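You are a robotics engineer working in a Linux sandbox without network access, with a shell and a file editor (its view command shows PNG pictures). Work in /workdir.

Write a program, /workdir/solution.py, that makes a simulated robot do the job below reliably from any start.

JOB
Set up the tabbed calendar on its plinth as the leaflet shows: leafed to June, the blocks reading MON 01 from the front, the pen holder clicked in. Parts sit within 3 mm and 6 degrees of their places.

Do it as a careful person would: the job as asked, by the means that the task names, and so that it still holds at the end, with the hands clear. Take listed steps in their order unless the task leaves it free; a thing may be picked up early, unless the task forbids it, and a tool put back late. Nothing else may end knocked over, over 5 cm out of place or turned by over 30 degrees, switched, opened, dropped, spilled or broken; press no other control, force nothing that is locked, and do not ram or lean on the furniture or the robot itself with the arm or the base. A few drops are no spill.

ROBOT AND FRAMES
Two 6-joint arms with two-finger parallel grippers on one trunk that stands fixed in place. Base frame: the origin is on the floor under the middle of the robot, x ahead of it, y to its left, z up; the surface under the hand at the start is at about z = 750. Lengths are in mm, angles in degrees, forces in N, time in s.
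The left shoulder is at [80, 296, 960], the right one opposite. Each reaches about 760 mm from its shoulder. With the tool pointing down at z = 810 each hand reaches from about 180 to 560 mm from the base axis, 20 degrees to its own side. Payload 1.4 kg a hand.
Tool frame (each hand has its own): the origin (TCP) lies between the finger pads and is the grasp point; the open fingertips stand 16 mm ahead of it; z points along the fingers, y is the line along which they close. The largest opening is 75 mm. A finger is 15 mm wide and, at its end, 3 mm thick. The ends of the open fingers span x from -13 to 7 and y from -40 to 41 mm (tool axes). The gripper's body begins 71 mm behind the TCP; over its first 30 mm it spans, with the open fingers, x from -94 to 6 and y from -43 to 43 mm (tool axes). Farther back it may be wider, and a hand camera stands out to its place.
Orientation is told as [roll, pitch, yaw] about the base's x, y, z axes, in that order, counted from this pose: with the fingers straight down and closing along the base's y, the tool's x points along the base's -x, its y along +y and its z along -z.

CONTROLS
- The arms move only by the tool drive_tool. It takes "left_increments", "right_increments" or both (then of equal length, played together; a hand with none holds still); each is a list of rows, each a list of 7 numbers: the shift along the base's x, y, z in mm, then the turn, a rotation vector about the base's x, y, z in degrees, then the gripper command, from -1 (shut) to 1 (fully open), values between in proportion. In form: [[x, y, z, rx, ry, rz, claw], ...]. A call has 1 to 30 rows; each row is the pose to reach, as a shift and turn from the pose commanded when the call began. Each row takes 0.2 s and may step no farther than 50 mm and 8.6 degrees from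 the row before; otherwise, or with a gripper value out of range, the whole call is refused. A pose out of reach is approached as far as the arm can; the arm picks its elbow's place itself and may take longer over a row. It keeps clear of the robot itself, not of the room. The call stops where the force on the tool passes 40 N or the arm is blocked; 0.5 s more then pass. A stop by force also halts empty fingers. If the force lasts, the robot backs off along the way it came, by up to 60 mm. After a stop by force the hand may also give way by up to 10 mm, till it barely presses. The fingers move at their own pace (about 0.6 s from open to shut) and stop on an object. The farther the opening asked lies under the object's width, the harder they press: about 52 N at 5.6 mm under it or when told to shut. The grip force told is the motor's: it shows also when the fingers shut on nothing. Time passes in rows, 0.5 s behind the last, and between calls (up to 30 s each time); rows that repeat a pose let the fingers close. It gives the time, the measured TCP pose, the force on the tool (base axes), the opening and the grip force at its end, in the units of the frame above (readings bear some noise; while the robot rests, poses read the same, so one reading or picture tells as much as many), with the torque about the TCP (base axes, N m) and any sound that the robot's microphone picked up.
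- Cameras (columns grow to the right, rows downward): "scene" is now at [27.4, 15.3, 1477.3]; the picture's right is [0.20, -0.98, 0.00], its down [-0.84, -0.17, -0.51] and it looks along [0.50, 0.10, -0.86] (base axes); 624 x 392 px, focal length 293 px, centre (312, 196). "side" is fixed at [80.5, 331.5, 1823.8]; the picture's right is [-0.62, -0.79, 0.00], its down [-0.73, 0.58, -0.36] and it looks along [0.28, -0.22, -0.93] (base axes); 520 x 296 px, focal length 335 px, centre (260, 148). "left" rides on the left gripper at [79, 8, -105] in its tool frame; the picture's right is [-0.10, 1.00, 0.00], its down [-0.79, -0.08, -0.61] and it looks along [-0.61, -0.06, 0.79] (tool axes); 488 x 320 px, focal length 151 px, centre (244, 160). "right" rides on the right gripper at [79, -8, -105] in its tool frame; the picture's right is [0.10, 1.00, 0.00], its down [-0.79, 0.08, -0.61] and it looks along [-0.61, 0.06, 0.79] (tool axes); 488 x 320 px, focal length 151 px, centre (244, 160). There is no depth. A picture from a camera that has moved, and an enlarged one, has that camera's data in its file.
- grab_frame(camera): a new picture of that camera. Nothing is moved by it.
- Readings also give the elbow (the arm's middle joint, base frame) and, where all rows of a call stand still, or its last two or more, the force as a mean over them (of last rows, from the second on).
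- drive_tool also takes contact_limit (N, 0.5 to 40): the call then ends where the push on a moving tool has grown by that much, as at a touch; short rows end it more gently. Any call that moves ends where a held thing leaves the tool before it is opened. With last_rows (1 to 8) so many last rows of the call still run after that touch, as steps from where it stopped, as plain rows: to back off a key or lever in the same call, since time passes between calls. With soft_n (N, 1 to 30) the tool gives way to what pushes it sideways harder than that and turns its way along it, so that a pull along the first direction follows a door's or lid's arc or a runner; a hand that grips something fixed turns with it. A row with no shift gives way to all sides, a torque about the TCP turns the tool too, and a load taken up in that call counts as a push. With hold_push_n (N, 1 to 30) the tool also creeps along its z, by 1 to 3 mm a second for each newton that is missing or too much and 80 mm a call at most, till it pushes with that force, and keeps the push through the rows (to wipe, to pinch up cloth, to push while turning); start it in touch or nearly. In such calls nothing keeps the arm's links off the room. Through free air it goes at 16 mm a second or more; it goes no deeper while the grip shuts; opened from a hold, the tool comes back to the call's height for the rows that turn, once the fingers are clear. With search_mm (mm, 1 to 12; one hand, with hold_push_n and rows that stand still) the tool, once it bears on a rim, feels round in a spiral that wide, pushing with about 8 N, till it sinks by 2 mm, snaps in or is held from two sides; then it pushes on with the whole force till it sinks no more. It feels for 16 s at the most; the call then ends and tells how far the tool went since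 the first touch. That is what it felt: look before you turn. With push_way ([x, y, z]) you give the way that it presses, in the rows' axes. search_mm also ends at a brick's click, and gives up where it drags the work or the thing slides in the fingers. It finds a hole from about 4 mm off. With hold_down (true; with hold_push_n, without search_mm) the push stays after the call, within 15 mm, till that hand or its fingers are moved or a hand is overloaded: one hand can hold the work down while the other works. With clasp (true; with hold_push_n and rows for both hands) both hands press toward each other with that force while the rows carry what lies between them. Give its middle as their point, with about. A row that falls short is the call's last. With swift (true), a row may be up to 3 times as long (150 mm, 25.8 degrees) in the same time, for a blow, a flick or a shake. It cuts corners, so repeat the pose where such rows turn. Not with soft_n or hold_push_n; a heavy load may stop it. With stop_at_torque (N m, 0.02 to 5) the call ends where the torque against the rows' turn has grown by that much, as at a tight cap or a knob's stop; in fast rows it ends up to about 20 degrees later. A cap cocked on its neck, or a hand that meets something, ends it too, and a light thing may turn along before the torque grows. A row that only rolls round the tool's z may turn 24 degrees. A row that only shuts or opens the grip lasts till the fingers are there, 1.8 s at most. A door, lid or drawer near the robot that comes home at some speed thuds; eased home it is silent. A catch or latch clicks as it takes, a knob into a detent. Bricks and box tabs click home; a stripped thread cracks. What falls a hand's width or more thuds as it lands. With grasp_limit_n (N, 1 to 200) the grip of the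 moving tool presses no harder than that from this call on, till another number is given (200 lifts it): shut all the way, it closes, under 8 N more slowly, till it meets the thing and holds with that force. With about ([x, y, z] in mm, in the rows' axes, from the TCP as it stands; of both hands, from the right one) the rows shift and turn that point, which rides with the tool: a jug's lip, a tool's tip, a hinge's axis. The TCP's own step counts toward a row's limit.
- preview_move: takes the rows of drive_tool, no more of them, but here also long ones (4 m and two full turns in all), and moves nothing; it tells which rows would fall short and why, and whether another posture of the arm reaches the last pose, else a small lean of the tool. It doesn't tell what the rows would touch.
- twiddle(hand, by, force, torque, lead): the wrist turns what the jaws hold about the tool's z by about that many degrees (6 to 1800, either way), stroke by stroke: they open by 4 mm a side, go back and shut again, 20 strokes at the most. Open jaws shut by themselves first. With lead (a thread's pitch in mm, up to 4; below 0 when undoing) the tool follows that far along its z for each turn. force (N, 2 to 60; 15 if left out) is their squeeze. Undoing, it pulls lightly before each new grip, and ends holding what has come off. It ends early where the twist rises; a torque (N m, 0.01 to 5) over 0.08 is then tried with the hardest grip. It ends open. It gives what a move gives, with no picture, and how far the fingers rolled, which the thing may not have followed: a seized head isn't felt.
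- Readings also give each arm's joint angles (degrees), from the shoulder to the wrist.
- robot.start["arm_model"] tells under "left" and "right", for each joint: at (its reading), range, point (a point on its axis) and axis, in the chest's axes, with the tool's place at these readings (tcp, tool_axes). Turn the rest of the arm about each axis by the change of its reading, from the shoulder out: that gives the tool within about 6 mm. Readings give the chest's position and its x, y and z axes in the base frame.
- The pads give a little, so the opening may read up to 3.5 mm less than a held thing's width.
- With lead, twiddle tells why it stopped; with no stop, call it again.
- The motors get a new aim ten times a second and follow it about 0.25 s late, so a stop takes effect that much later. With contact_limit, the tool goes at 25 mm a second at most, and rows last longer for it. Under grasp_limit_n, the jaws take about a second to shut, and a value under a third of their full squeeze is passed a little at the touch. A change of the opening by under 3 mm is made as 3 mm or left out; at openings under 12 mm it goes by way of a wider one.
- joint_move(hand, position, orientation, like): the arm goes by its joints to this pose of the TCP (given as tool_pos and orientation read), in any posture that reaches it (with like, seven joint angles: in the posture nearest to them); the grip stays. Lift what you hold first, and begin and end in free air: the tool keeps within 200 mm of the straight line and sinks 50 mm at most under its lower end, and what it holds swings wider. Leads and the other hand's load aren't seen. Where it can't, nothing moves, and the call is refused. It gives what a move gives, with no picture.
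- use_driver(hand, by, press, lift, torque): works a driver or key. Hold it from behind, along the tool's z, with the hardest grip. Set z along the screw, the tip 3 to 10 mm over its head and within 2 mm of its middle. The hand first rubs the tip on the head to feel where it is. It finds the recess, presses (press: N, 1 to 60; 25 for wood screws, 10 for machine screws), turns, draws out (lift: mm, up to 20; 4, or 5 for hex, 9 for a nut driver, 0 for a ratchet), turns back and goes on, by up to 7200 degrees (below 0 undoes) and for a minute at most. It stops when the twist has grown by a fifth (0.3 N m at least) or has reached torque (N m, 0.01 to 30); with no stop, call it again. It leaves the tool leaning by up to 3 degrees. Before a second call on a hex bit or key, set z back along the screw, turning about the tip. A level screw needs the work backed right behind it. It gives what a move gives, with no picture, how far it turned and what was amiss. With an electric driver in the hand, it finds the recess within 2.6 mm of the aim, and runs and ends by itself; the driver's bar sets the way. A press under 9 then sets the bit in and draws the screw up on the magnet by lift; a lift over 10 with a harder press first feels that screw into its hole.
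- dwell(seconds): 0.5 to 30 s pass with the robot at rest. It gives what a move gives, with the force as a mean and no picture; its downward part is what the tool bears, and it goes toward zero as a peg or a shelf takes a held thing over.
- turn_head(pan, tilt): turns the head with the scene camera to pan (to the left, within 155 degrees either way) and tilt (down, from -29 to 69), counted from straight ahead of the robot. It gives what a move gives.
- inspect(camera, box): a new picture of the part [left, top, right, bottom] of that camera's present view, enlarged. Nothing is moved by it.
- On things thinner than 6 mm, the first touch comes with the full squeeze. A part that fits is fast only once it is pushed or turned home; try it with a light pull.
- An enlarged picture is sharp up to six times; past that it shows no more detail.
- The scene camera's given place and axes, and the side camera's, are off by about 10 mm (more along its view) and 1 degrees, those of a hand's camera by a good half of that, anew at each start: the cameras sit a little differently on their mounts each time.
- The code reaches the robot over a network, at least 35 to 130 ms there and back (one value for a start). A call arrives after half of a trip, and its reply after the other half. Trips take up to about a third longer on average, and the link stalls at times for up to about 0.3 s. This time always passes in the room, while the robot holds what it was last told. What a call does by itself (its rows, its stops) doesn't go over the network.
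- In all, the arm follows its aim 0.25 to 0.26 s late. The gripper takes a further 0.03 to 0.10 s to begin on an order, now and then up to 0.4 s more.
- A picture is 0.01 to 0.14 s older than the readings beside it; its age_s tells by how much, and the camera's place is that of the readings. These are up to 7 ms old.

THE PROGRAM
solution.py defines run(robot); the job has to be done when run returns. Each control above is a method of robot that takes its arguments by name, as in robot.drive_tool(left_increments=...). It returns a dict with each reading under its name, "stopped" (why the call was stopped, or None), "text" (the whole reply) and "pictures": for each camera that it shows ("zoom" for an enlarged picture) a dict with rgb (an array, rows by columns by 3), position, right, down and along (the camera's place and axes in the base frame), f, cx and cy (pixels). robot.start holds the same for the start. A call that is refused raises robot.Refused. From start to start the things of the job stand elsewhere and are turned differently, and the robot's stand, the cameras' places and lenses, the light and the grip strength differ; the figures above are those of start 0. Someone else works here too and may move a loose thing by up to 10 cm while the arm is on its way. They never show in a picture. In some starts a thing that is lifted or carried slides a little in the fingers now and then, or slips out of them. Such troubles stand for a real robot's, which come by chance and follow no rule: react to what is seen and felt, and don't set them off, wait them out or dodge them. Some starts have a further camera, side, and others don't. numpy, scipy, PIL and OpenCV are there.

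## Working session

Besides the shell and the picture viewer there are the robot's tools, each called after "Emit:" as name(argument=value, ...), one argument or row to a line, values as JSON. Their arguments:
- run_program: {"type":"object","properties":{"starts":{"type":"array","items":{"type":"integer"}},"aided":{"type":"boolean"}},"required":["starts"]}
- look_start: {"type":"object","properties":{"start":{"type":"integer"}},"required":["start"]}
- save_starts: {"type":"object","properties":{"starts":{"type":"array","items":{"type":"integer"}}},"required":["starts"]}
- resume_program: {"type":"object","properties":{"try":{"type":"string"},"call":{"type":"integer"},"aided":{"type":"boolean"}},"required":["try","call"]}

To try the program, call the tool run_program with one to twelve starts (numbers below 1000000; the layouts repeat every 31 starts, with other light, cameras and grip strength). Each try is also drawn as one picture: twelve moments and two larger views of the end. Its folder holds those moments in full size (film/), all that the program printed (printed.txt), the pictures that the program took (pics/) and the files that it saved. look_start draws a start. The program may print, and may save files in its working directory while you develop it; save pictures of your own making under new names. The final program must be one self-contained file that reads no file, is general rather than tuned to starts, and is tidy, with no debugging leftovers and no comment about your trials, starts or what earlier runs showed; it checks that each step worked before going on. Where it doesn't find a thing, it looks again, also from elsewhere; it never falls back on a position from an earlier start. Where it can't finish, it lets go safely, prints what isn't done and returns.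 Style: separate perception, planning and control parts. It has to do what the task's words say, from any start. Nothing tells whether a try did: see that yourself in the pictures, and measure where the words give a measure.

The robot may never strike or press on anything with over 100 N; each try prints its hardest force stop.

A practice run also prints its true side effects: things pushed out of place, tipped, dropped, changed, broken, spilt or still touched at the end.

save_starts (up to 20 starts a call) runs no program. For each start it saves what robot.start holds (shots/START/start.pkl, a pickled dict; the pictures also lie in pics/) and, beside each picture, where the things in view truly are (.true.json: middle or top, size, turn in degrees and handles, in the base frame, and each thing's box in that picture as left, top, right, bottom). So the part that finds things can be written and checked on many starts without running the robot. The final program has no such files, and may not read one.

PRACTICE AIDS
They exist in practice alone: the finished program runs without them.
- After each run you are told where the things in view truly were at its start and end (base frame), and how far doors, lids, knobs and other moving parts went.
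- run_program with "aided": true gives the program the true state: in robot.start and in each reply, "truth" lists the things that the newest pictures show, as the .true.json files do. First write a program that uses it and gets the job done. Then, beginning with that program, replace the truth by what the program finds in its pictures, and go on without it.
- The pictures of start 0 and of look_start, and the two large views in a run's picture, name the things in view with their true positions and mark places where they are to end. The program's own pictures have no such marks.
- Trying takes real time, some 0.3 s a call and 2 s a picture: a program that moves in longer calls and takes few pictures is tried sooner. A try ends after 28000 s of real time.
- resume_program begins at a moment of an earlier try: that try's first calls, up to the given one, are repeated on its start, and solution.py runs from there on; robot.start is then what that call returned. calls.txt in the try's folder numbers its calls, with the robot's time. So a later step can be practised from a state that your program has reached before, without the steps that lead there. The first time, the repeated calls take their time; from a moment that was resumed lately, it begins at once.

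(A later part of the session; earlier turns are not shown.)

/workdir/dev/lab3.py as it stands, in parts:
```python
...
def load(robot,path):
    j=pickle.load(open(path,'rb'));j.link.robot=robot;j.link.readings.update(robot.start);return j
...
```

View /tmp/a.png

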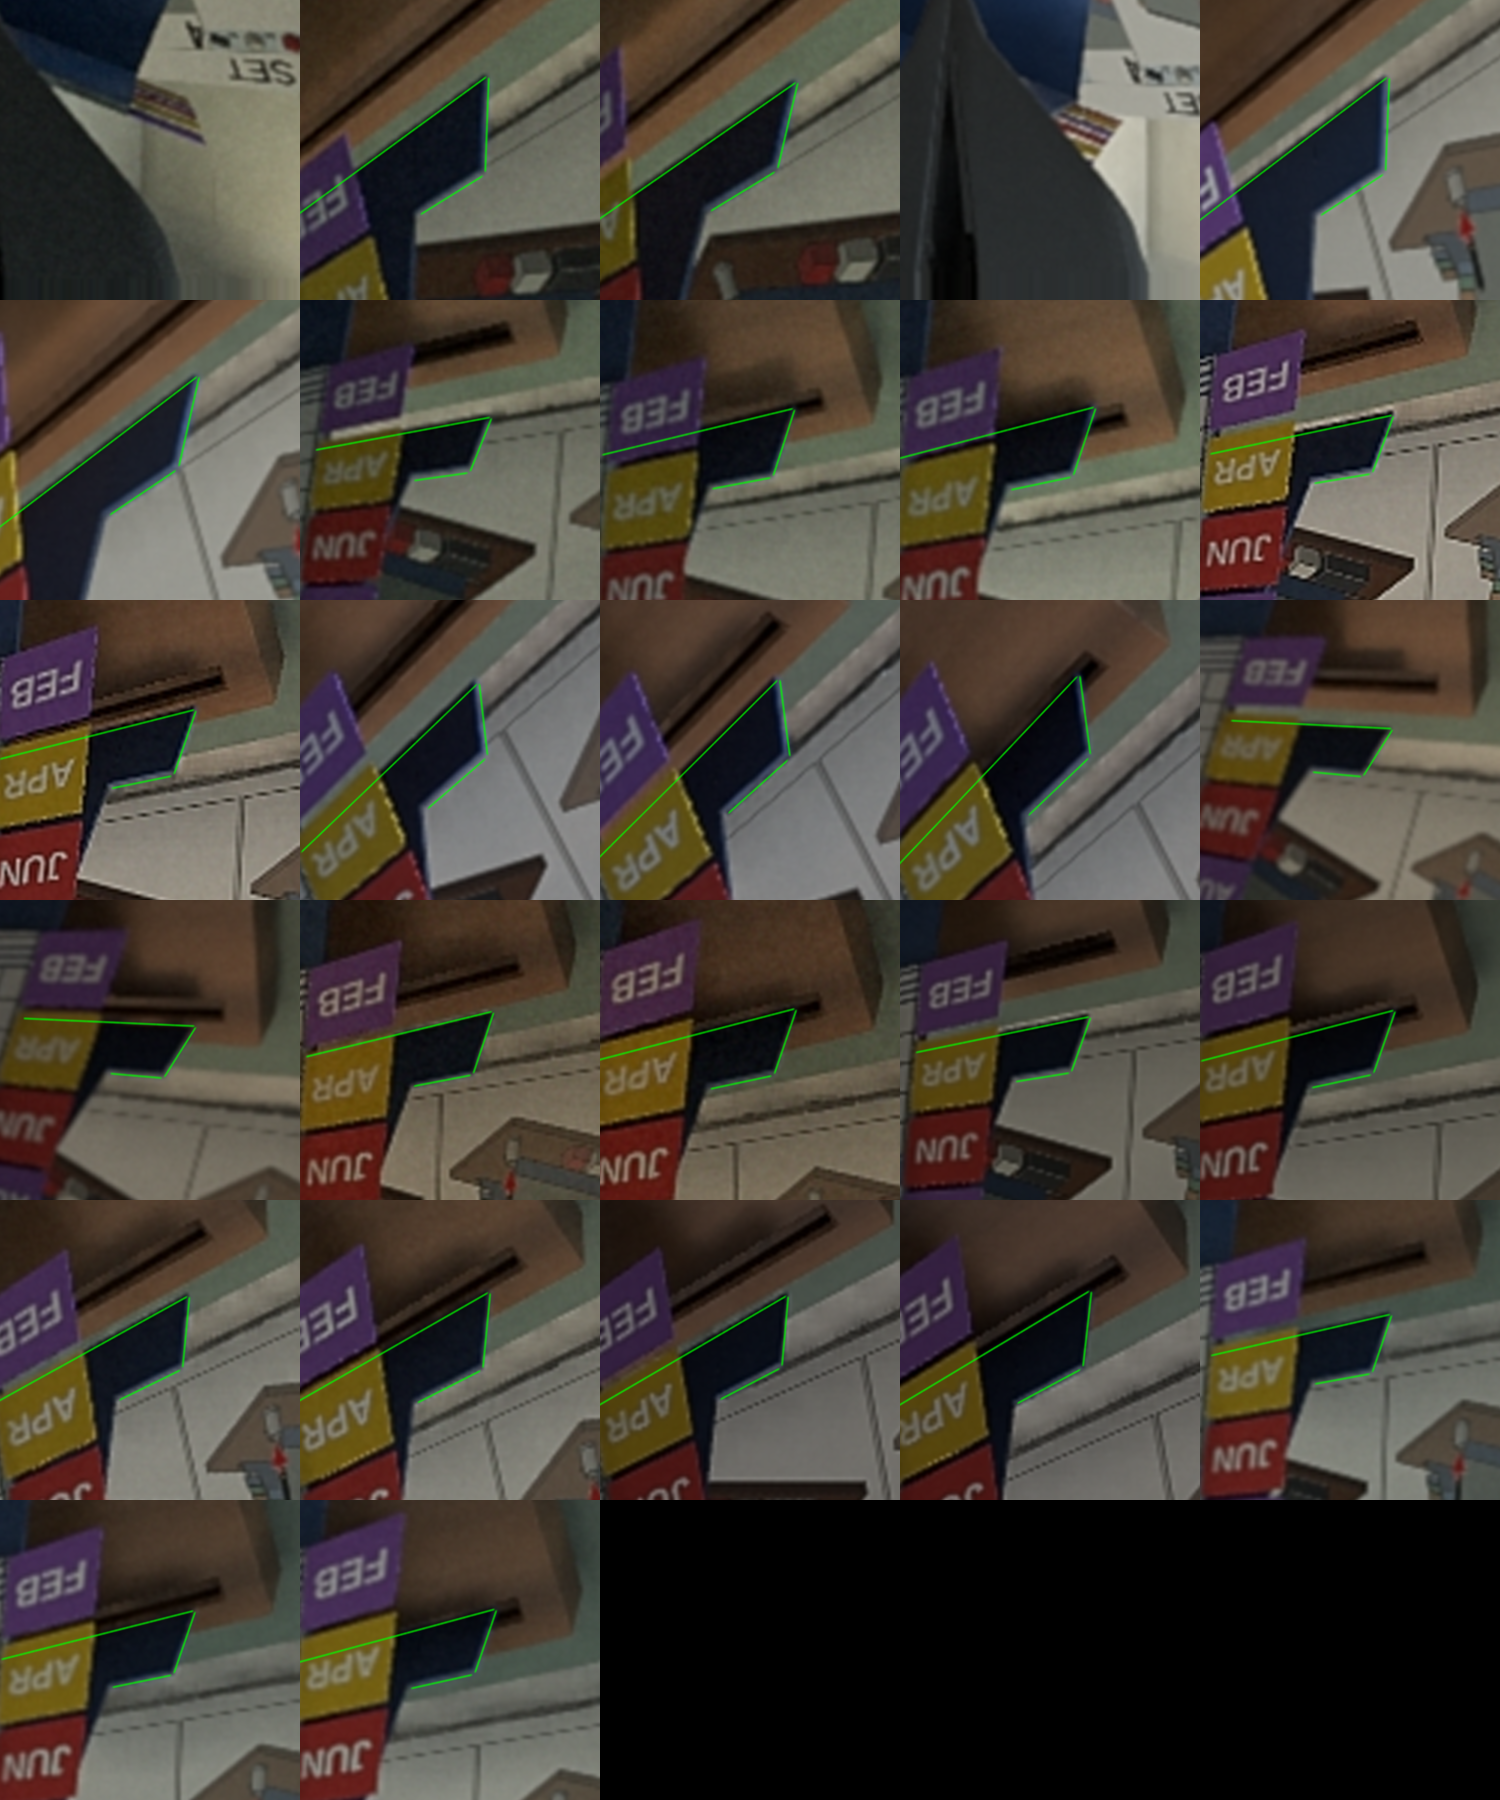

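```bash
cd /workdir && for s in 11 14 16 17 19 3 6 9; do echo == $s; grep -E '^## (calendar_|shows_june|nudge)' runs/051_start$s/log.txt | grep cale | sed -E 's/ +/ /g; s/\[ /[/g; s/call.* cale/cale/; s/ (bloc|cube|hold|pen).*//' | cut -c4-100; done
```

```text
== 11
calendar_stands False call 47 t 56.2 
calendar_stands True [1.7 3.6 0. ] m0 cale[2.6 4.7 -0.8] 0/76
shows_june False [1.7 3.6 0. ] m0 cale[2.6 4.7 -0.8] 0/76
shows_june False [0.2 1.5 0. ] m1 cale[0.6 2.7 -0.8] -1/76
shows_june False [1.8 -0.6 0. ] m2 cale[2.6 0.7 -0.8] 1/76
shows_june False [-0.1 -0.6 0. ] m3 cale[0.6 -0.3 -0.8] 0/76
shows_june False [1.5 -0.8 0. ] m4 cale[1.6 -0.3 -0.8] 0/76
shows_june True [0. -0.7 -0. ] m5 cale[0.6 -0.3 -0.8] 0/76
calendar_is_centred True [0. -0.7 -0. ] m5 cale[0.6 -0.3 -0.8] 0/76
shows_june True [0.1 -0.5 -0. ] m5 cale[0.6 -0.3 -0.8] 0/76
calendar_is_centred True [0.1 -0.5 -0. ] m5 cale[0.6 -0.3 -0.8] 0/76
== 14
calendar_stands False call 51 t 59.0 
calendar_stands True [-0.7 2.1 0. ] m0 cale[-0.4 2.7 -0.8] -1/76
shows_june False [-0.7 2.2 0. ] m0 cale[-0.4 2.7 -0.8] -1/76
shows_june False [-1.8 1.2 0. ] m1 cale[-1.4 1.7 -0.8] -1/76
shows_june False [-1.1 0.5 0. ] m2 cale[-0.4 1.7 -0.8] -1/76
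shows_june False [-2.2 0.7 0. ] m3 cale[-2.4 1.7 -0.8] -1/76
shows_june False [-1.6 0. 0. ] m4 cale[-1.4 0.7 -0.8] -1/76
shows_june True [-3.1 0.3 -0. ] m5 cale[-2.4 0.7 -0.8] -1/76
calendar_is_centred False [-3.1 0.4 -0. ] m5 cale[-2.4 0.7 -0.8] -1/76
nudge_calendar None call 211 t 276.7 
calendar_is_centred False [-2.8 0.6 -0. ] m5 cale[-2.4 0.7 -0.8] -1/76
nudge_calendar None call 221 t 289.5 
calendar_is_centred False [-2. 0.8 -0. ] m5 cale[-1.4 0.7 -0.8] -1/76
nudge_calendar None call 231 t 302.3 
calendar_is_centred True [0.2 1.1 0. ] m5 cale[0.6 1.7 -0.8] -1/76
shows_june True [0. 1.2 0. ] m5 cale[0.6 2.7 -0.8] -1/76
calendar_is_centred True [0.1 1.1 0. ] m5 cale[0.6 2.7 -0.8] -1/76
== 16
calendar_stands False call 47 t 52.6 
calendar_stands True [-0.2 3.1 0. ] m0 cale[-0.1 4. -0.8] 0/76
shows_june False [-0.2 3.2 0. ] m0 cale[-0.1 4. -0.8] 0/76
shows_june False [-1.7 1.2 0. ] m1 cale[-2.2 2. -0.8] -1/76
shows_june False [-1. 0.3 0. ] m2 cale[-1.2 1. -0.8] -1/76
shows_june False [-1.9 0.3 0. ] m3 cale[-2.2 1. -0.8] -1/76
shows_june False [-1.3 -0.2 -0. ] m4 cale[-1.2 0. -0.8] -1/76
shows_june True [-4.1 0.2 -0. ] m5 cale[-4.2 1.1 -0.8] -1/76
calendar_is_centred False [-4.2 0.2 -0. ] m5 cale[-4.2 1.1 -0.8] -1/76
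nudge_calendar None call 183 t 253.7 
calendar_is_centred False [-3.7 0.4 0. ] m5 cale[-4.2 1.1 -0.8] -1/76
nudge_calendar None call 193 t 266.6 
calendar_is_centred False [-1.9 0.9 0. ] m5 cale[-2.2 2. -0.8] -1/76
nudge_calendar None call 205 t 281.0 
calendar_is_centred False [2. 2.6 0. ] m5 cale[1.9 4. -0.8] -1/76
nudge_calendar None call 221 t 301.9 
calendar_is_centred False [2. 2.6 0. ] m5 cale[1.9 4. -0.8] -1/76
nudge_calendar None call 233 t 319.4 
calendar_is_centred False [0.9 2.3 0. ] m5 cale[0.8 3. -0.8] -1/76
nudge_calendar None call 242 t 334.5 
calendar_is_centred False [0.9 2.3 0. ] m5 cale[0.8 3. -0.8] -1/76
nudge_calendar None call 253 t 351.3 
calendar_is_centred False [0.1 2.1 0. ] m5 cale[-0.2 3. -0.8] -1/76
shows_june True [-0. 2.1 0. ] m5 cale[-0.2 3. -0.8] -1/76
calendar_is_centred True [-0. 2.1 0. ] m5 cale[-0.2 3. -0.8] -1/76
== 17
calendar_stands False call 48 t 57.3 
calendar_stands True [3.1 0. 0. ] m0 cale[3.4 0.5 -0.8] 1/76
shows_june False [3.1 -0. 0. ] m0 cale[3.4 0.5 -0.8] 1/76
shows_june False [2.1 -0.5 0. ] m1 cale[2.4 0.4 -0.8] 0/76
shows_june False [2.9 -1.1 0. ] m2 cale[3.4 -0.5 -0.8] 1/76
shows_june False [1.3 -1.2 0. ] m3 cale[1.4 -0.6 -0.8] 0/76
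shows_june False [1.8 -1.3 0. ] m4 cale[2.4 -0.6 -0.8] 0/76
shows_june True [0.2 -1.1 0. ] m5 cale[0.4 -0.6 -0.8] 0/76
calendar_is_centred True [0.2 -1.1 0. ] m5 cale[0.4 -0.6 -0.8] 0/76
shows_june True [0.1 -1.1 0. ] m5 cale[-0.6 -0.6 -0.8] 0/76
calendar_is_centred True [0.1 -1.1 0. ] m5 cale[-0.6 -0.6 -0.8] 0/76
== 19
calendar_stands False call 48 t 54.0 
calendar_stands True [1.7 3.6 0. ] m0 cale[1.6 4.7 -0.8] 0/76
shows_june False [1.6 3.5 0. ] m0 cale[1.6 4.7 -0.8] 0/76
shows_june False [0.5 2.2 0. ] m1 cale[0.6 2.7 -0.8] -1/76
shows_june False [0.8 1.6 0. ] m2 cale[0.6 2.7 -0.8] -1/77
shows_june False [-0.1 1.4 0. ] m3 cale[-0.4 1.7 -0.8] -1/76
shows_june False [0.9 0.1 0. ] m4 cale[0.6 0.7 -0.8] 0/76
shows_june True [-0.3 0.3 0. ] m5 cale[-0.4 0.7 -0.8] -1/76
calendar_is_centred True [-0.3 0.2 0. ] m5 cale[-0.4 0.7 -0.8] -1/76
shows_june True [-0.3 0.5 0. ] m5 cale[-0.4 1.7 -0.8] -1/76
calendar_is_centred True [-0.3 0.5 0. ] m5 cale[-0.4 1.7 -0.8] -1/76
== 3
calendar_stands False call 48 t 59.2 
calendar_stands True [1.5 3.2 0. ] m0 cale[1.6 3.7 -0.8] 0/76
shows_june False [1.5 3.3 0. ] m0 cale[1.6 3.7 -0.8] 0/76
shows_june False [0.6 2.2 0. ] m1 cale[1.6 2.7 -0.8] -1/77
shows_june False [1.8 0.8 0. ] m2 cale[2.6 1.7 -0.8] 0/76
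shows_june False [-1. 0.6 0. ] m3 cale[-0.4 0.7 -0.8] -1/76
shows_june False [0.2 -0.5 0. ] m4 cale[0.6 -0.3 -0.8] 0/76
shows_june True [-1.5 -0.5 0. ] m5 cale[-0.4 -0.3 -0.8] -1/76
calendar_is_centred True [-1.4 -0.4 -0. ] m5 cale[-0.4 -0.3 -0.8] -1/76
shows_june True [-1.4 -0.4 -0. ] m5 cale[-0.4 -0.3 -0.8] -1/76
calendar_is_centred True [-1.4 -0.4 -0. ] m5 cale[-0.4 -0.3 -0.8] -1/76
== 6
calendar_stands False call 47 t 55.0 
calendar_stands True [1.7 1.5 0. ] m0 cale[1.6 2.7 -0.8] 0/76
shows_june False [1.7 1.5 0. ] m0 cale[1.6 2.7 -0.8] 0/76
shows_june False [0.2 0.9 -0. ] m1 cale[-0.4 1.7 -0.8] -1/76
shows_june False [1.2 -0.2 0. ] m2 cale[0.6 0.7 -0.8] 0/76
shows_june False [-1. 0.3 -0. ] m3 cale[-1.4 0.7 -0.8] -1/76
shows_june False [0.3 -0.6 0. ] m4 cale[-0.4 -0.3 -0.8] 0/76
shows_june True [-1.4 -0.3 -0. ] m5 cale[-1.4 -0.3 -0.8] 0/76
calendar_is_centred True [-1.4 -0.2 -0. ] m5 cale[-1.4 -0.3 -0.8] 0/76
shows_june True [-1.4 -0.3 -0. ] m5 cale[-1.4 -0.3 -0.8] 0/76
calendar_is_centred True [-1.4 -0.3 -0. ] m5 cale[-1.4 -0.3 -0.8] 0/76
== 9
calendar_stands False call 47 t 57.9 
calendar_stands True [0.1 2.8 0. ] m0 cale[-0.4 3.7 -0.8] 0/77
shows_june False [0.1 2.7 0. ] m0 cale[-0.4 3.7 -0.8] 0/77
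shows_june False [-1.2 1.4 0. ] m1 cale[-1.4 2.7 -0.8] 0/76
shows_june False [0.2 0.1 0. ] m2 cale[-0.4 1.7 -0.8] 1/76
shows_june False [-0.8 -0.1 0. ] m3 cale[-1.4 1.7 -0.8] 0/76
shows_june False [0. -0.7 0. ] m4 cale[-0.4 0.7 -0.8] 1/76
shows_june True [-2.5 -0.4 0. ] m5 cale[-3.4 0.7 -0.8] 0/76
calendar_is_centred False [-2.4 -0.4 0. ] m5 cale[-3.4 0.7 -0.8] 0/76
nudge_calendar None call 204 t 277.8 
calendar_is_centred False [-2.5 -0.4 0. ] m5 cale[-3.4 0.7 -0.8] 0/76
nudge_calendar None call 214 t 291.1 
calendar_is_centred True [-1.5 0. 0. ] m5 cale[-2.4 0.7 -0.8] 0/76
shows_june True [-1.7 0.1 0. ] m5 cale[-1.4 0.7 -0.8] 0/76
calendar_is_centred True [-1.6 0.1 0. ] m5 cale[-1.4 0.7 -0.8] 0/76
```

View /workdir/start0/pics/000_scene.png

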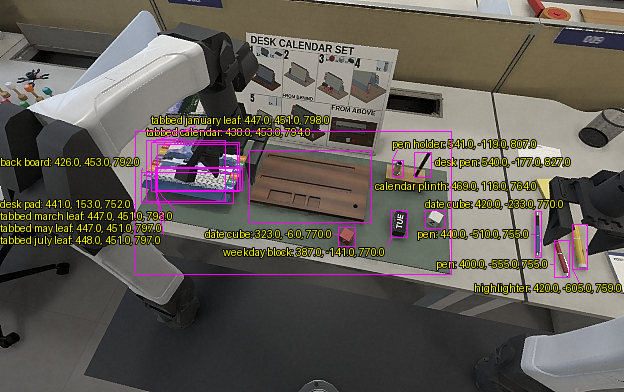

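```bash
cd /workdir && ls start0 start0/pics shots/0 shots/0/pics; python3 -c "
import json
d=json.load(open('shots/0/pics/'+[f for f in __import__('os').listdir('shots/0/pics') if f.endswith('scene.true.json')][0]))
print([k for k in d])
for t in d['things']:
    if 'leaf' not in t['name']: print(t)
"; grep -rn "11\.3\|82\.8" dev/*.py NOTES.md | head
```

```text
shots/0:
pics
start.pkl

shots/0/pics:
000_left.json
000_left.png
000_left.true.json
000_right.json
000_right.png
000_right.true.json
000_scene.json
000_scene.png
000_scene.true.json
000_side.json
000_side.png
000_side.true.json

start0:
pics

start0/pics:
000_left.json
000_left.png
000_right.json
000_right.png
000_scene.json
000_scene.png
000_side.json
000_side.png
['time_s', 'things']
{'name': 'calendar plinth', 'centre': [469.0, 116.0, 764.0], 'size': [325.0, 180.0, 18.0], 'yaw': -90.0, 'tilt': 0, 'foot_top_z': [755.0, 773.0], 'box': [249, 150, 371, 222]}
{'name': 'date cube', 'centre': [420.0, -233.0, 770.0], 'size': [30.0, 30.0, 30.0], 'yaw': 65.0, 'tilt': 0, 'foot_top_z': [755.0, 785.0], 'box': [425, 210, 444, 228]}
{'name': 'tabbed calendar', 'centre': [438.0, 453.0, 794.0], 'size': [218.0, 179.0, 12.0], 'yaw': -90.0, 'tilt': 0, 'foot_top_z': [788.0, 800.0], 'box': [146, 140, 225, 201]}
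{'name': 'weekday block', 'centre': [387.0, -141.0, 770.0], 'size': [62.0, 30.0, 30.0], 'yaw': -3.0, 'tilt': 0, 'foot_top_z': [755.0, 785.0], 'box': [391, 210, 407, 237]}
{'name': 'date cube', 'centre': [323.0, -6.0, 770.0], 'size': [30.0, 30.0, 30.0], 'yaw': -24.0, 'tilt': 0, 'foot_top_z': [755.0, 785.0], 'box': [338, 227, 355, 246]}
{'name': 'desk pen', 'centre': [540.0, -177.0, 827.0], 'size': [10.0, 10.0, 134.0], 'yaw': -90.0, 'tilt': 2, 'foot_top_z': [760.0, 894.0], 'box': [414, 152, 431, 177]}
{'name': 'pen holder', 'centre': [541.0, -119.0, 807.0], 'size': [24.0, 24.0, 56.0], 'yaw': -90.0, 'tilt': 0, 'foot_top_z': [779.0, 835.0], 'box': [392, 160, 403, 176]}
{'name': 'pen', 'centre': [440.0, -510.0, 755.0], 'size': [142.0, 12.0, 10.0], 'yaw': -10.0, 'tilt': 0, 'foot_top_z': [750.0, 760.0], 'box': [535, 211, 541, 257]}
{'name': 'pen', 'centre': [400.0, -555.0, 755.0], 'size': [142.0, 12.0, 10.0], 'yaw': 5.0, 'tilt': 0, 'foot_top_z': [750.0, 760.0], 'box': [554, 240, 569, 277]}
{'name': 'desk pad', 'centre': [441.0, 153.0, 752.0], 'size': [860.0, 320.0, 5.0], 'yaw': -90.0, 'tilt': 0, 'foot_top_z': [750.0, 755.0], 'box': [135, 131, 451, 274]}
{'name': 'back board', 'centre': [426.0, 453.0, 792.0], 'moves': 'turns', 'axis': [0.0, -1.0, 0.0], 'pivot': [511.0, 453.0, 791.0], 'now': -0.0, 'shut_open': [0.0, 28.0], 'box': [141, 172, 233, 203]}
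{'name': 'highlighter', 'centre': [420.0, -605.0, 759.0], 'size': [122.0, 17.0, 17.0], 'yaw': -4.0, 'tilt': 0, 'foot_top_z': [750.0, 767.0], 'box': [572, 224, 587, 269]}
dev/lab3.py:70:TRUE={'tabbed calendar':(-17.6,11.3,82.8),'weekday block':place_of(SEATS['weekday']),'pen holder':place_of(SEATS['holder'])+[0,0,28],'desk pen':place_of(SEATS['pen'])+[0,0,67]}
```

```bash
cd /workdir && ./tr 051_start16 170 255 | grep -v "park/go\|come_to" | cut -c1-130; ./tr 051_start14 200 231 | grep "nudge_calendar/glide\|settled" | cut -c1-130;  ./tr 051_start9 195 214 | grep "nudge_calendar/glide\|settled" | cut -c1-130
```

```text
170 236.1 r 2 turn_leaf/glide [477.9, -49.5, 1002.1] [71.8, 6.6, -29.8] w 0.0 41.8 F [4.3, 1.0, -1.5] 
177 246.2 l 4 nudge_calendar/glide [416.6, 251.6, 815.7] [-64.1, -0.2, 14.1] w 0.0 43.9 F [-3.8, -2.6, 1.7] 
178 247.0 l 1 settle/settle [417.6, 254.0, 817.4] [-64.1, -0.9, 14.1] w 0.0 43.6 F [0.0, -0.9, -1.9] 
179 247.8 l 1 settle/settle [419.5, 254.1, 821.2] [-64.0, -1.6, 14.0] w 0.0 43.7 F [0.2, -0.6, -1.8] 
 settled True [-0. 0.6 -0.5 -0.1 0.3 0. ]
180 249.4 l 5 nudge_calendar/glide [421.0, 243.5, 822.2] [-64.0, -2.1, 14.3] w 0.0 44.4 F [2.2, 3.2, -2.0] 
181 250.9 l 4 nudge_calendar/glide [419.2, 301.5, 863.4] [-63.7, -2.0, 14.0] w 0.0 44.1 F [-1.6, -3.3, 0.2] 
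188 259.8 l 3 nudge_calendar/glide [418.3, 253.5, 816.1] [-64.0, -0.7, 13.8] w 0.0 43.7 F [4.3, 3.2, -2.0] 
189 260.6 l 1 settle/settle [419.1, 253.9, 820.1] [-64.0, -0.6, 14.2] w 0.0 44.2 F [0.9, 0.4, -1.3] 
 settled True [0.7 -0.1 0.5 0.1 -0.6 -0.3]
190 262.4 l 6 nudge_calendar/glide [420.6, 241.5, 821.4] [-64.1, -1.2, 14.2] w 0.0 44.1 F [2.3, 3.4, -0.8] 
191 263.7 l 4 nudge_calendar/glide [420.7, 303.5, 861.4] [-64.1, -1.8, 14.1] w 0.0 43.8 F [-2.3, -1.9, 1.4] 
198 272.6 l 3 nudge_calendar/glide [421.5, 252.5, 818.3] [-64.5, -1.1, 13.9] w 0.0 44.2 F [1.1, 0.7, -0.6] 
199 273.4 l 1 settle/settle [419.9, 252.8, 819.6] [-64.9, -0.6, 14.0] w 0.0 44.0 F [-1.4, -1.8, 0.3] 
200 274.2 l 1 settle/settle [419.7, 252.0, 819.0] [-64.4, -0.7, 13.7] w 0.0 43.7 F [-0.1, -0.4, -1.4] 
201 275.0 l 1 settle/settle [420.7, 252.2, 820.4] [-65.0, -1.1, 13.7] w 0.0 43.9 F [-0.8, -1.0, -0.8] 
 settled True [-0.3 -0.6 -0.1 0.9 0.1 0.2]
202 276.8 l 6 nudge_calendar/glide [422.3, 237.5, 822.3] [-63.9, -1.5, 14.0] w 0.0 43.9 F [2.3, 2.7, -2.3] 
203 278.1 l 4 nudge_calendar/glide [421.9, 301.3, 862.0] [-64.0, -1.5, 14.0] w 0.0 43.8 F [-3.7, -3.9, 1.3] 
210 289.1 r 3 nudge_calendar/glide [441.2, -21.6, 825.9] [65.2, 7.2, -0.7] w 0.0 40.8 F [-3.3, -1.3, 1.9] 
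211 290.0 r 1 settle/settle [438.1, -22.4, 824.8] [64.8, 7.9, -0.5] w 0.0 40.9 F [1.5, -0.8, -0.9] 
212 291.0 r 1 settle/settle [438.8, -21.1, 824.6] [64.7, 7.5, -0.4] w 0.0 41.1 F [1.8, 0.5, -0.4] 
213 291.7 r 1 settle/settle [438.4, -22.8, 823.8] [64.6, 8.0, -0.6] w 0.0 40.1 F [-0.8, -0.1, 1.6] 
214 292.5 r 1 settle/settle [437.1, -20.8, 824.3] [64.6, 7.7, -0.2] w 0.0 41.3 F [-0.4, -1.0, 0.1] 
215 293.3 r 1 settle/settle [438.9, -21.5, 823.8] [64.4, 7.5, -0.6] w 0.0 40.5 F [-0.2, -0.4, 0.3] 
216 294.1 r 1 settle/settle [437.1, -22.2, 824.2] [64.5, 8.4, -0.5] w 0.0 40.6 F [-0.6, 0.1, 0.1] 
217 294.9 r 1 settle/settle [438.4, -20.3, 824.9] [64.8, 7.4, -0.4] w 0.0 40.0 F [5.4, -0.3, -1.7] 
 settled True [-0.6 -0.9 -0.9 -0.1 0.2 -0.2]
218 296.3 r 4 nudge_calendar/glide [439.3, -12.9, 823.1] [64.6, 7.3, -0.7] w 0.0 41.1 F [-2.5, -1.9, 1.6] 
219 297.7 r 4 nudge_calendar/glide [439.5, -68.0, 864.5] [64.9, 7.8, -0.9] w 0.0 40.7 F [1.1, 0.9, -1.8] 
226 309.7 r 3 nudge_calendar/glide [437.7, -22.9, 824.5] [64.7, 7.7, -0.7] w 0.0 40.9 F [-3.7, -1.3, 1.9] 
227 310.5 r 1 settle/settle [437.3, -21.7, 824.1] [64.6, 7.6, -0.7] w 0.0 40.4 F [-0.3, -0.4, -0.4] 
228 311.3 r 1 settle/settle [437.9, -22.2, 824.3] [64.7, 7.4, -0.7] w 0.0 41.1 F [-0.5, 0.8, 0.1] 
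229 312.1 r 1 settle/settle [437.8, -21.1, 823.7] [64.5, 7.2, -0.8] w 0.0 40.6 F [1.7, -0.4, -0.8] 
 settled True [-0.1 0.2 -0. 0.2 0.5 0.2]
230 313.8 r 5 nudge_calendar/glide [440.0, -9.7, 822.4] [64.6, 7.4, -0.8] w 0.0 40.5 F [-5.0, -1.1, 1.8] 
231 315.2 r 4 nudge_calendar/glide [438.4, -68.2, 863.6] [65.1, 7.8, -0.8] w 0.0 39.9 F [-1.0, 0.3, -1.9] 
238 327.3 r 3 nudge_calendar/glide [437.2, -19.8, 823.5] [64.6, 7.4, -0.8] w 0.0 40.7 F [-2.4, -1.0, 2.1] 
 settled True [-0.1 0.2 0.3 0.1 0.3 0. ]
239 328.9 r 5 nudge_calendar/glide [438.1, -9.6, 824.1] [64.7, 7.5, -0.7] w 0.0 40.4 F [-4.2, -1.9, 1.0] 
240 330.4 r 4 nudge_calendar/glide [437.8, -63.6, 866.3] [65.1, 7.8, -0.8] w 0.0 40.2 F [0.6, 1.2, -0.7] 
247 342.2 r 3 nudge_calendar/glide [435.6, -18.3, 824.6] [64.7, 8.0, -0.9] w 0.0 41.0 F [-4.8, -1.7, 0.9] 
248 343.0 r 1 settle/settle [437.4, -19.7, 824.3] [64.7, 7.5, -1.1] w 0.0 40.7 F [1.9, 1.4, -0.6] 
 settled True [-0.6 0.1 -0.9 0. 0.2 0.4]
249 344.7 r 5 nudge_calendar/glide [439.3, -9.1, 821.6] [64.4, 7.1, -1.1] w 0.0 40.7 F [-5.4, -0.5, 1.6] 
250 346.1 r 4 nudge_calendar/glide [436.8, -67.0, 868.4] [65.0, 7.7, -0.7] w 0.0 41.1 F [-1.0, 1.0, -2.8] 
207 270.9 l 3 nudge_calendar/glide [505.0, 271.9, 822.1] [-64.4, -1.5, 13.9] w 0.0 41.2 F [4.9, 2.8, -2.2] 
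 settled True [0.1 -0.5 0.6 0.1 -0.2 0.2]
208 272.5 l 5 nudge_calendar/glide [503.7, 260.9, 821.5] [-64.4, -1.2, 14.1] w 0.0 41.6 F [2.2, 2.3, -1.6] 
209 273.9 l 4 nudge_calendar/glide [504.2, 318.6, 860.8] [-64.1, -1.5, 14.0] w 0.0 41.4 F [-7.5, -5.5, 1.0] 
216 283.0 l 3 nudge_calendar/glide [505.1, 269.5, 823.0] [-64.5, -1.3, 14.0] w 0.0 41.1 F [3.9, 3.5, -1.8] 
 settled True [0.2 -0.1 0.9 0.2 -0.3 0.1]
218 285.4 l 5 nudge_calendar/glide [504.4, 259.7, 822.5] [-64.5, -1.3, 14.3] w 0.0 42.1 F [4.1, 2.4, -1.3] 
219 286.7 l 4 nudge_calendar/glide [505.4, 316.6, 861.3] [-64.1, -1.5, 14.2] w 0.0 41.4 F [-7.1, -5.9, 1.2] 
226 295.5 l 3 nudge_calendar/glide [504.3, 272.2, 822.4] [-64.2, -1.5, 14.1] w 0.0 41.9 F [4.4, 3.0, -1.1] 
 settled True [0.2 -0.6 0.4 -0.2 -0.5 -0. ]
228 298.1 l 6 nudge_calendar/glide [505.6, 257.7, 820.8] [-64.4, -1.6, 14.2] w 0.0 42.2 F [4.3, 3.6, -0.6] 
229 299.5 l 4 nudge_calendar/glide [506.7, 318.5, 860.4] [-64.2, -2.0, 14.1] w 0.0 42.0 F [-4.8, -4.6, 0.6] 
197 269.3 l 3 nudge_calendar/glide [456.5, 183.3, 826.1] [-64.1, 3.9, 15.9] w 0.0 38.1 F [0.6, 1.6, 1.1] 
 settled True [0.4 0. -0.2 -0.7 -0.2 0.7]
201 273.1 l 4 nudge_calendar/glide [453.2, 176.3, 820.7] [-63.8, 3.6, 15.7] w 0.0 39.1 F [1.8, 1.1, -1.7] 
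202 274.7 l 4 nudge_calendar/glide [457.1, 233.2, 861.4] [-63.8, 3.8, 16.1] w 0.0 38.5 F [-2.3, -2.0, -1.2] 
209 284.2 l 3 nudge_calendar/glide [455.1, 184.5, 824.6] [-64.1, 3.5, 16.1] w 0.0 38.6 F [0.0, 0.9, 2.1] 
 settled True [-0.7 0.2 -0.8 -0.1 0.3 -0. ]
211 286.6 l 5 nudge_calendar/glide [455.7, 172.5, 821.2] [-63.7, 3.4, 16.1] w 0.0 38.4 F [1.4, 1.8, -3.3] 
212 288.1 l 4 nudge_calendar/glide [454.3, 229.3, 863.6] [-64.2, 3.8, 15.6] w 0.0 38.4 F [-1.1, -1.6, -2.0] 
```

```bash
cd /workdir && grep -n -B8 "TROUBLE" runs/051_start18/log.txt | cut -c1-150 | sed -n 10,52p; grep -n -B5 "TROUBLE.*holder is not" runs/051_start17/log.txt | cut -c1-150; grep -h "sight_base\|sight_rod" runs/051_start{11,14,16,19,3,6,9}/log.txt | cut -c1-110 | grep -A1 sight_base | grep -v "^--"
```

```text
--
152- [114] sight_block_red 0.91 29 [ 0.2 -0.2  0.1 -1.8 -0.3 -0.8] sp [0.4 0.2 0.6]
153-## is_seated_red True [ 0.1  0.2  0.   0.4 -1.3 -0.6] call 338 t 425.9 cube[-0.3 -0.6 -0.3] 0/0 cale[-1.4  0.7 -0.8] -1/76 bloc[-1.4 -0.6 -0.3] 0/
154- [115] sight_large_plinth 0.67 53 [-0.  -0.  -0.1  0.   0.   0. ] sp [0.2 0.1 0.2]
155- [116] sight_large_rack 0.96 46 [ 0.   0.  -0.1  0.  -0.  -0.1] sp [0.2 0.2 0.3]
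156- [117] sight_rod_holder 0.74 35 [ 0.6 -0.3  0.2  0.  -0.6 -0. ] sp [0.5 0.4 0.6]
157-## is_seated_holder False [100.8 126.   16.2   0.6   0.    0.1] call 341 t 425.9 cube[-0.3 -0.6 -0.3] 0/0 cale[-1.4  0.7 -0.8] -1/76 bloc[-1.4 -0.
158- [118] sight_base 1.0 7 [-2.6 -1.5 -0.1  0.  -0.   0.1] sp [1.2 2.2 3.5]
159- [119] sight_base 1.0 8 [-3.2 -0.5  0.5  0.1 -0.1  0.3] sp [1.1 1.9 3.7]
160:## TROUBLE seat_holder the pen holder is not where it was call 347 t 437.3 [0.0, 41.9]
161- [122] sight_large_plinth 0.68 54 [ 0.   0.  -0.1  0.   0.   0. ] sp [0.2 0.1 0.2]
162- [123] sight_large_rack 0.96 46 [ 0.   0.  -0.1  0.  -0.   0. ] sp [0.2 0.2 0.3]
163- [124] sight_rod_holder 0.75 36 [ 0.6 -0.4  0.3 -0.  -0.7 -0. ] sp [0.5 0.4 0.6]
164-## is_seated_holder False [100.9 126.1  16.3   0.7  -0.    0.1] call 355 t 443.3 cube[-0.3 -0.6 -0.3] 0/0 cale[-1.4  0.7 -0.8] -1/76 bloc[-1.4 -0.
165- [125] sight_base 1.0 12 [-3.4 -1.5 -1.8 -0.2 -0.  -0. ] sp [0.5 0.5 0.9]
166- [126] sight_base 1.0 9 [-3.4 -2.6 -0.5  0.  -0.1 -0. ] sp [1.  1.9 3.7]
167:## TROUBLE seat_holder the pen holder is not where it was call 360 t 453.3 [0.0, 41.9]
168- [129] sight_large_plinth 0.68 54 [-0.  -0.  -0.1  0.   0.  -0. ] sp [0.2 0.1 0.2]
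169- [130] sight_large_rack 0.98 46 [-0.  -0.  -0.1  0.  -0.   0. ] sp [0.2 0.2 0.3]
170- [131] sight_rod_holder 0.76 36 [ 0.7 -0.5  0.3 -0.  -0.7 -0. ] sp [0.5 0.4 0.6]
171-## is_seated_holder False [101.  126.1  16.3   0.7  -0.1   0.1] call 369 t 460.4 cube[-0.3 -0.6 -0.3] 0/0 cale[-1.4  0.7 -0.8] -1/76 bloc[-1.4 -0.
172- [132] sight_base 0.58 7 [-2.2 -0.5  0.4  0.1 -0.1  0.3] sp [1.2 2.1 3.5]
173- [133] sight_base 1.0 15 [-3.5 -3.1  0.2 -0.1 -0.  -0.1] sp [0.6 0.6 0.9]
174:## TROUBLE seat_holder the pen holder is not where it was call 375 t 471.4 [0.0, 41.9]
175- [136] sight_large_plinth 0.68 54 [-0.  -0.  -0.1  0.   0.   0. ] sp [0.2 0.1 0.2]
176- [137] sight_large_rack 0.98 46 [-0.  -0.  -0.1  0.  -0.  -0. ] sp [0.2 0.2 0.3]
177- [138] sight_rod_holder 0.74 35 [ 0.7 -0.4  0.3 -0.1 -0.7 -0. ] sp [0.5 0.4 0.6]
178-## is_seated_holder False [101.  126.1  16.3   0.7  -0.1   0.1] call 384 t 478.5 cube[-0.3 -0.6 -0.3] 0/0 cale[-1.4  0.7 -0.8] -1/76 bloc[-1.4 -0.
179- [139] sight_base 1.0 7 [-2.   0.1  0.6  0.1 -0.1  0.3] sp [1.2 2.2 3.5]
180- [140] sight_base 1.0 9 [-3.6 -0.2  0.7  0.  -0.1  0.2] sp [1.  1.9 3.7]
181:## TROUBLE seat_holder the pen holder is not where it was call 389 t 488.1 [0.0, 41.9]
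182- [143] sight_large_plinth 0.68 54 [ 0.  -0.  -0.1  0.   0.   0. ] sp [0.2 0.1 0.2]
183- [144] sight_large_rack 0.98 46 [ 0.   0.  -0.1  0.  -0.   0. ] sp [0.2 0.2 0.3]
184- [145] sight_rod_holder 0.74 35 [ 0.6 -0.3  0.2  0.  -0.6 -0. ] sp [0.5 0.4 0.6]
185-## is_seated_holder False [100.8 126.   16.2   0.6   0.    0.1] call 398 t 495.4 cube[-0.3 -0.6 -0.3] 0/0 cale[-1.4  0.7 -0.8] -1/76 bloc[-1.4 -0.
186- [146] sight_base 1.0 7 [-2.6 -0.4  0.6  0.1 -0.1  0.2] sp [1.2 2.1 3.5]
187- [147] sight_base 1.0 9 [-3.2 -1.5 -0.   0.  -0.1  0.1] sp [1.  1.9 3.7]
188:## TROUBLE seat_holder the pen holder is not where it was call 403 t 505.2 [0.0, 41.9]
189- [150] sight_large_plinth 0.68 54 [ 0.   0.  -0.1  0.   0.  -0. ] sp [0.2 0.1 0.2]
190- [151] sight_large_rack 0.98 46 [ 0.   0.  -0.1  0.  -0.  -0. ] sp [0.2 0.2 0.3]
191- [152] sight_rod_holder 0.73 35 [ 0.6 -0.4  0.3 -0.1 -0.6 -0. ] sp [0.5 0.4 0.6]
192-## is_seated_holder False [100.9 126.1  16.3   0.6  -0.1   0.1] call 411 t 511.4 cube[-0.3 -0.6 -0.3] 0/0 cale[-1.4  0.7 -0.8] -1/76 bloc[-1.4 -0.
193- [153] sight_base 1.0 7 [-2.3  0.1  0.7  0.1 -0.1  0.3] sp [1.1 2.2 3.5]
126- [95] sight_large_rack 0.89 42 [ 0.   0.  -0.1  0.  -0.   0. ] sp [0.2 0.2 0.3]
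127- [96] sight_rod_holder 0.75 36 [ 0.7 -0.4  0.3 -0.5 -0.8  0. ] sp [0.5 0.3 0.6]
128-## is_seated_holder False [101.1 127.6  16.3   0.8  -0.5   0.4] call 275 t 356.8 cube[-0.2 -0.  -0.3] 0/0 cale[-0.6 -0.6 -0.8] 0/76 bloc[-0.3 -0. 
129- [97] sight_base 1.0 13 [-2.7  0.8 -1.4 -0.1 -0.   0.3] sp [0.5 0.4 0.9]
130- [98] sight_base 1.0 13 [-2.9 -0.6 -0.5 -0.1 -0.   0.1] sp [0.5 0.5 1. ]
131:## TROUBLE seat_holder the pen holder is not where it was call 281 t 368.7 [36.1, 42.1]
--
133- [102] sight_large_rack 0.89 42 [ 0.   0.  -0.1  0.  -0.   0. ] sp [0.2 0.2 0.3]
134- [103] sight_rod_holder 0.71 34 [ 0.7 -0.4  0.3 -0.5 -0.7  0. ] sp [0.5 0.3 0.6]
135-## is_seated_holder False [101.  127.5  16.3   0.7  -0.5   0.4] call 290 t 375.4 cube[-0.2 -0.  -0.3] 0/0 cale[-0.6 -0.6 -0.8] 0/76 bloc[-0.3 -0. 
136- [104] sight_base 1.0 13 [-2.7  0.6 -1.  -0.2 -0.   0.2] sp [0.5 0.4 0.9]
137- [105] sight_base 1.0 14 [-3.1  0.1 -0.2 -0.2 -0.1  0.1] sp [0.5 0.5 1. ]
138:## TROUBLE seat_holder the pen holder is not where it was call 296 t 386.1 [36.1, 42.1]
 [104] sight_base 0.8 32 [-4.1  1.3 -1.4 -0.   0.6  0.1] sp [0.1 0.4 0.5]
 [105] sight_rod_holder 0.64 33 [-0.8  0.8  0.1  0.3  0.6  0. ] sp [0.2 0.2 0.4]
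 [116] sight_base 1.0 45 [-0.3 -1.7 -2.   0.2  0.1  0. ] sp [0.1 0.2 0.3]
 [117] sight_rod_pen 0.91 30 [ 0.4  1.7  0.3  1.3 -0.4  0. ] sp [0.3 0.2 0.6]
 [124] sight_base 0.92 35 [ 1.7 -0.4 -1.  -0.  -0.4 -0.2] sp [0.1 0.1 0.2]
 [125] sight_rod_holder 0.63 32 [ 1.3  0.1 -0.3 -0.6  1.3 -0. ] sp [0.3 0.1 0.3]
 [136] sight_base 1.0 37 [-0.5 -2.  -1.3 -0.   0.1 -0.4] sp [0.1 0.1 0.2]
 [137] sight_rod_pen 0.89 30 [ 1.   1.4 -0.1  1.8 -0.2 -0. ] sp [0.3 0.2 0.6]
 [126] sight_base 1.0 39 [-4.1  0.3 -2.7  0.3  0.8  0.3] sp [0.1 0.2 0.4]
 [127] sight_rod_holder 0.67 32 [-0.6  0.7 -0.1 -0.   0.3 -0. ] sp [0.1 0.2 0.4]
 [138] sight_base 0.98 46 [-2.  -2.4 -3.6  0.2  0.6  0.1] sp [0.1 0.2 0.3]
 [139] sight_rod_pen 0.88 37 [ 0.9  2.   0.2  1.6 -0.7 -0. ] sp [0.3 0.2 0.6]
 [114] sight_base 0.99 41 [-8.2  0.6  4.9 -0.5 -0.7  0.2] sp [0.1 0.1 0.2]
 [115] sight_rod_holder 0.73 38 [ 1.1  0.1  1.3  0.1 -1.8 -0. ] sp [0.2 0.1 0.3]
 [126] sight_base 1.0 41 [-4.7 -0.6  2.9 -0.4 -0.4  0.1] sp [0.1 0.2 0.2]
 [127] sight_rod_pen 0.85 29 [ 1.3  2.8  0.3  4.7 -0.8  0. ] sp [0.3 0.2 0.6]
 [102] sight_base 0.99 42 [-1.  -1.  -1.3 -0.6 -0.1 -0.1] sp [0.1 0.1 0.2]
 [103] sight_rod_holder 0.71 37 [ 1.3  0.1  0.9 -0.2 -1.5 -0. ] sp [0.3 0.1 0.3]
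 [121] sight_base 1.0 53 [-1.6  0.9 -2.4 -0.3  0.2  0.1] sp [0.2 0.2 0.3]
 [122] sight_rod_pen 0.93 37 [ 0.3  2.5 -0.1 -0.6 -1.7 -0. ] sp [0.3 0.2 0.6]
 [93] sight_base 1.0 41 [ 0.2 -2.9 -1.9 -0.5 -0.5 -0.2] sp [0.2 0.1 0.2]
 [94] sight_rod_holder 0.77 40 [ 1.3  0.2  1.  -0.1 -1.6 -0. ] sp [0.3 0.1 0.3]
 [105] sight_base 0.99 45 [-0.5 -3.1 -2.9 -0.5  0.1 -0. ] sp [0.1 0.2 0.2]
 [106] sight_rod_pen 0.91 31 [ 0.2  1.4  0.1  1.6 -0.5  0. ] sp [0.3 0.2 0.6]
 [111] sight_base 0.91 29 [-3.   1.5 -1.  -0.2  1.4  0.3] sp [0.2 0.5 0.6]
 [112] sight_rod_holder 0.68 34 [-0.6  1.  -0.3  0.5 -0.3 -0. ] sp [0.1 0.2 0.4]
 [123] sight_base 1.0 46 [-0.4 -1.3 -2.6 -0.   0.2  0.2] sp [0.1 0.2 0.3]
 [124] sight_rod_pen 0.82 27 [ 0.5  1.7  0.2  1.3 -0.2 -0. ] sp [0.3 0.2 0.6]
```

```bash
cd /workdir && ./dbg 051_start18 2 0.9 dbg_118 dbg_119 dbg_120 dbg_121
```

```text
dbg_118_sight_base.png dbg_119_sight_base.png dbg_120_trouble_right.png dbg_121_trouble_head.png
```

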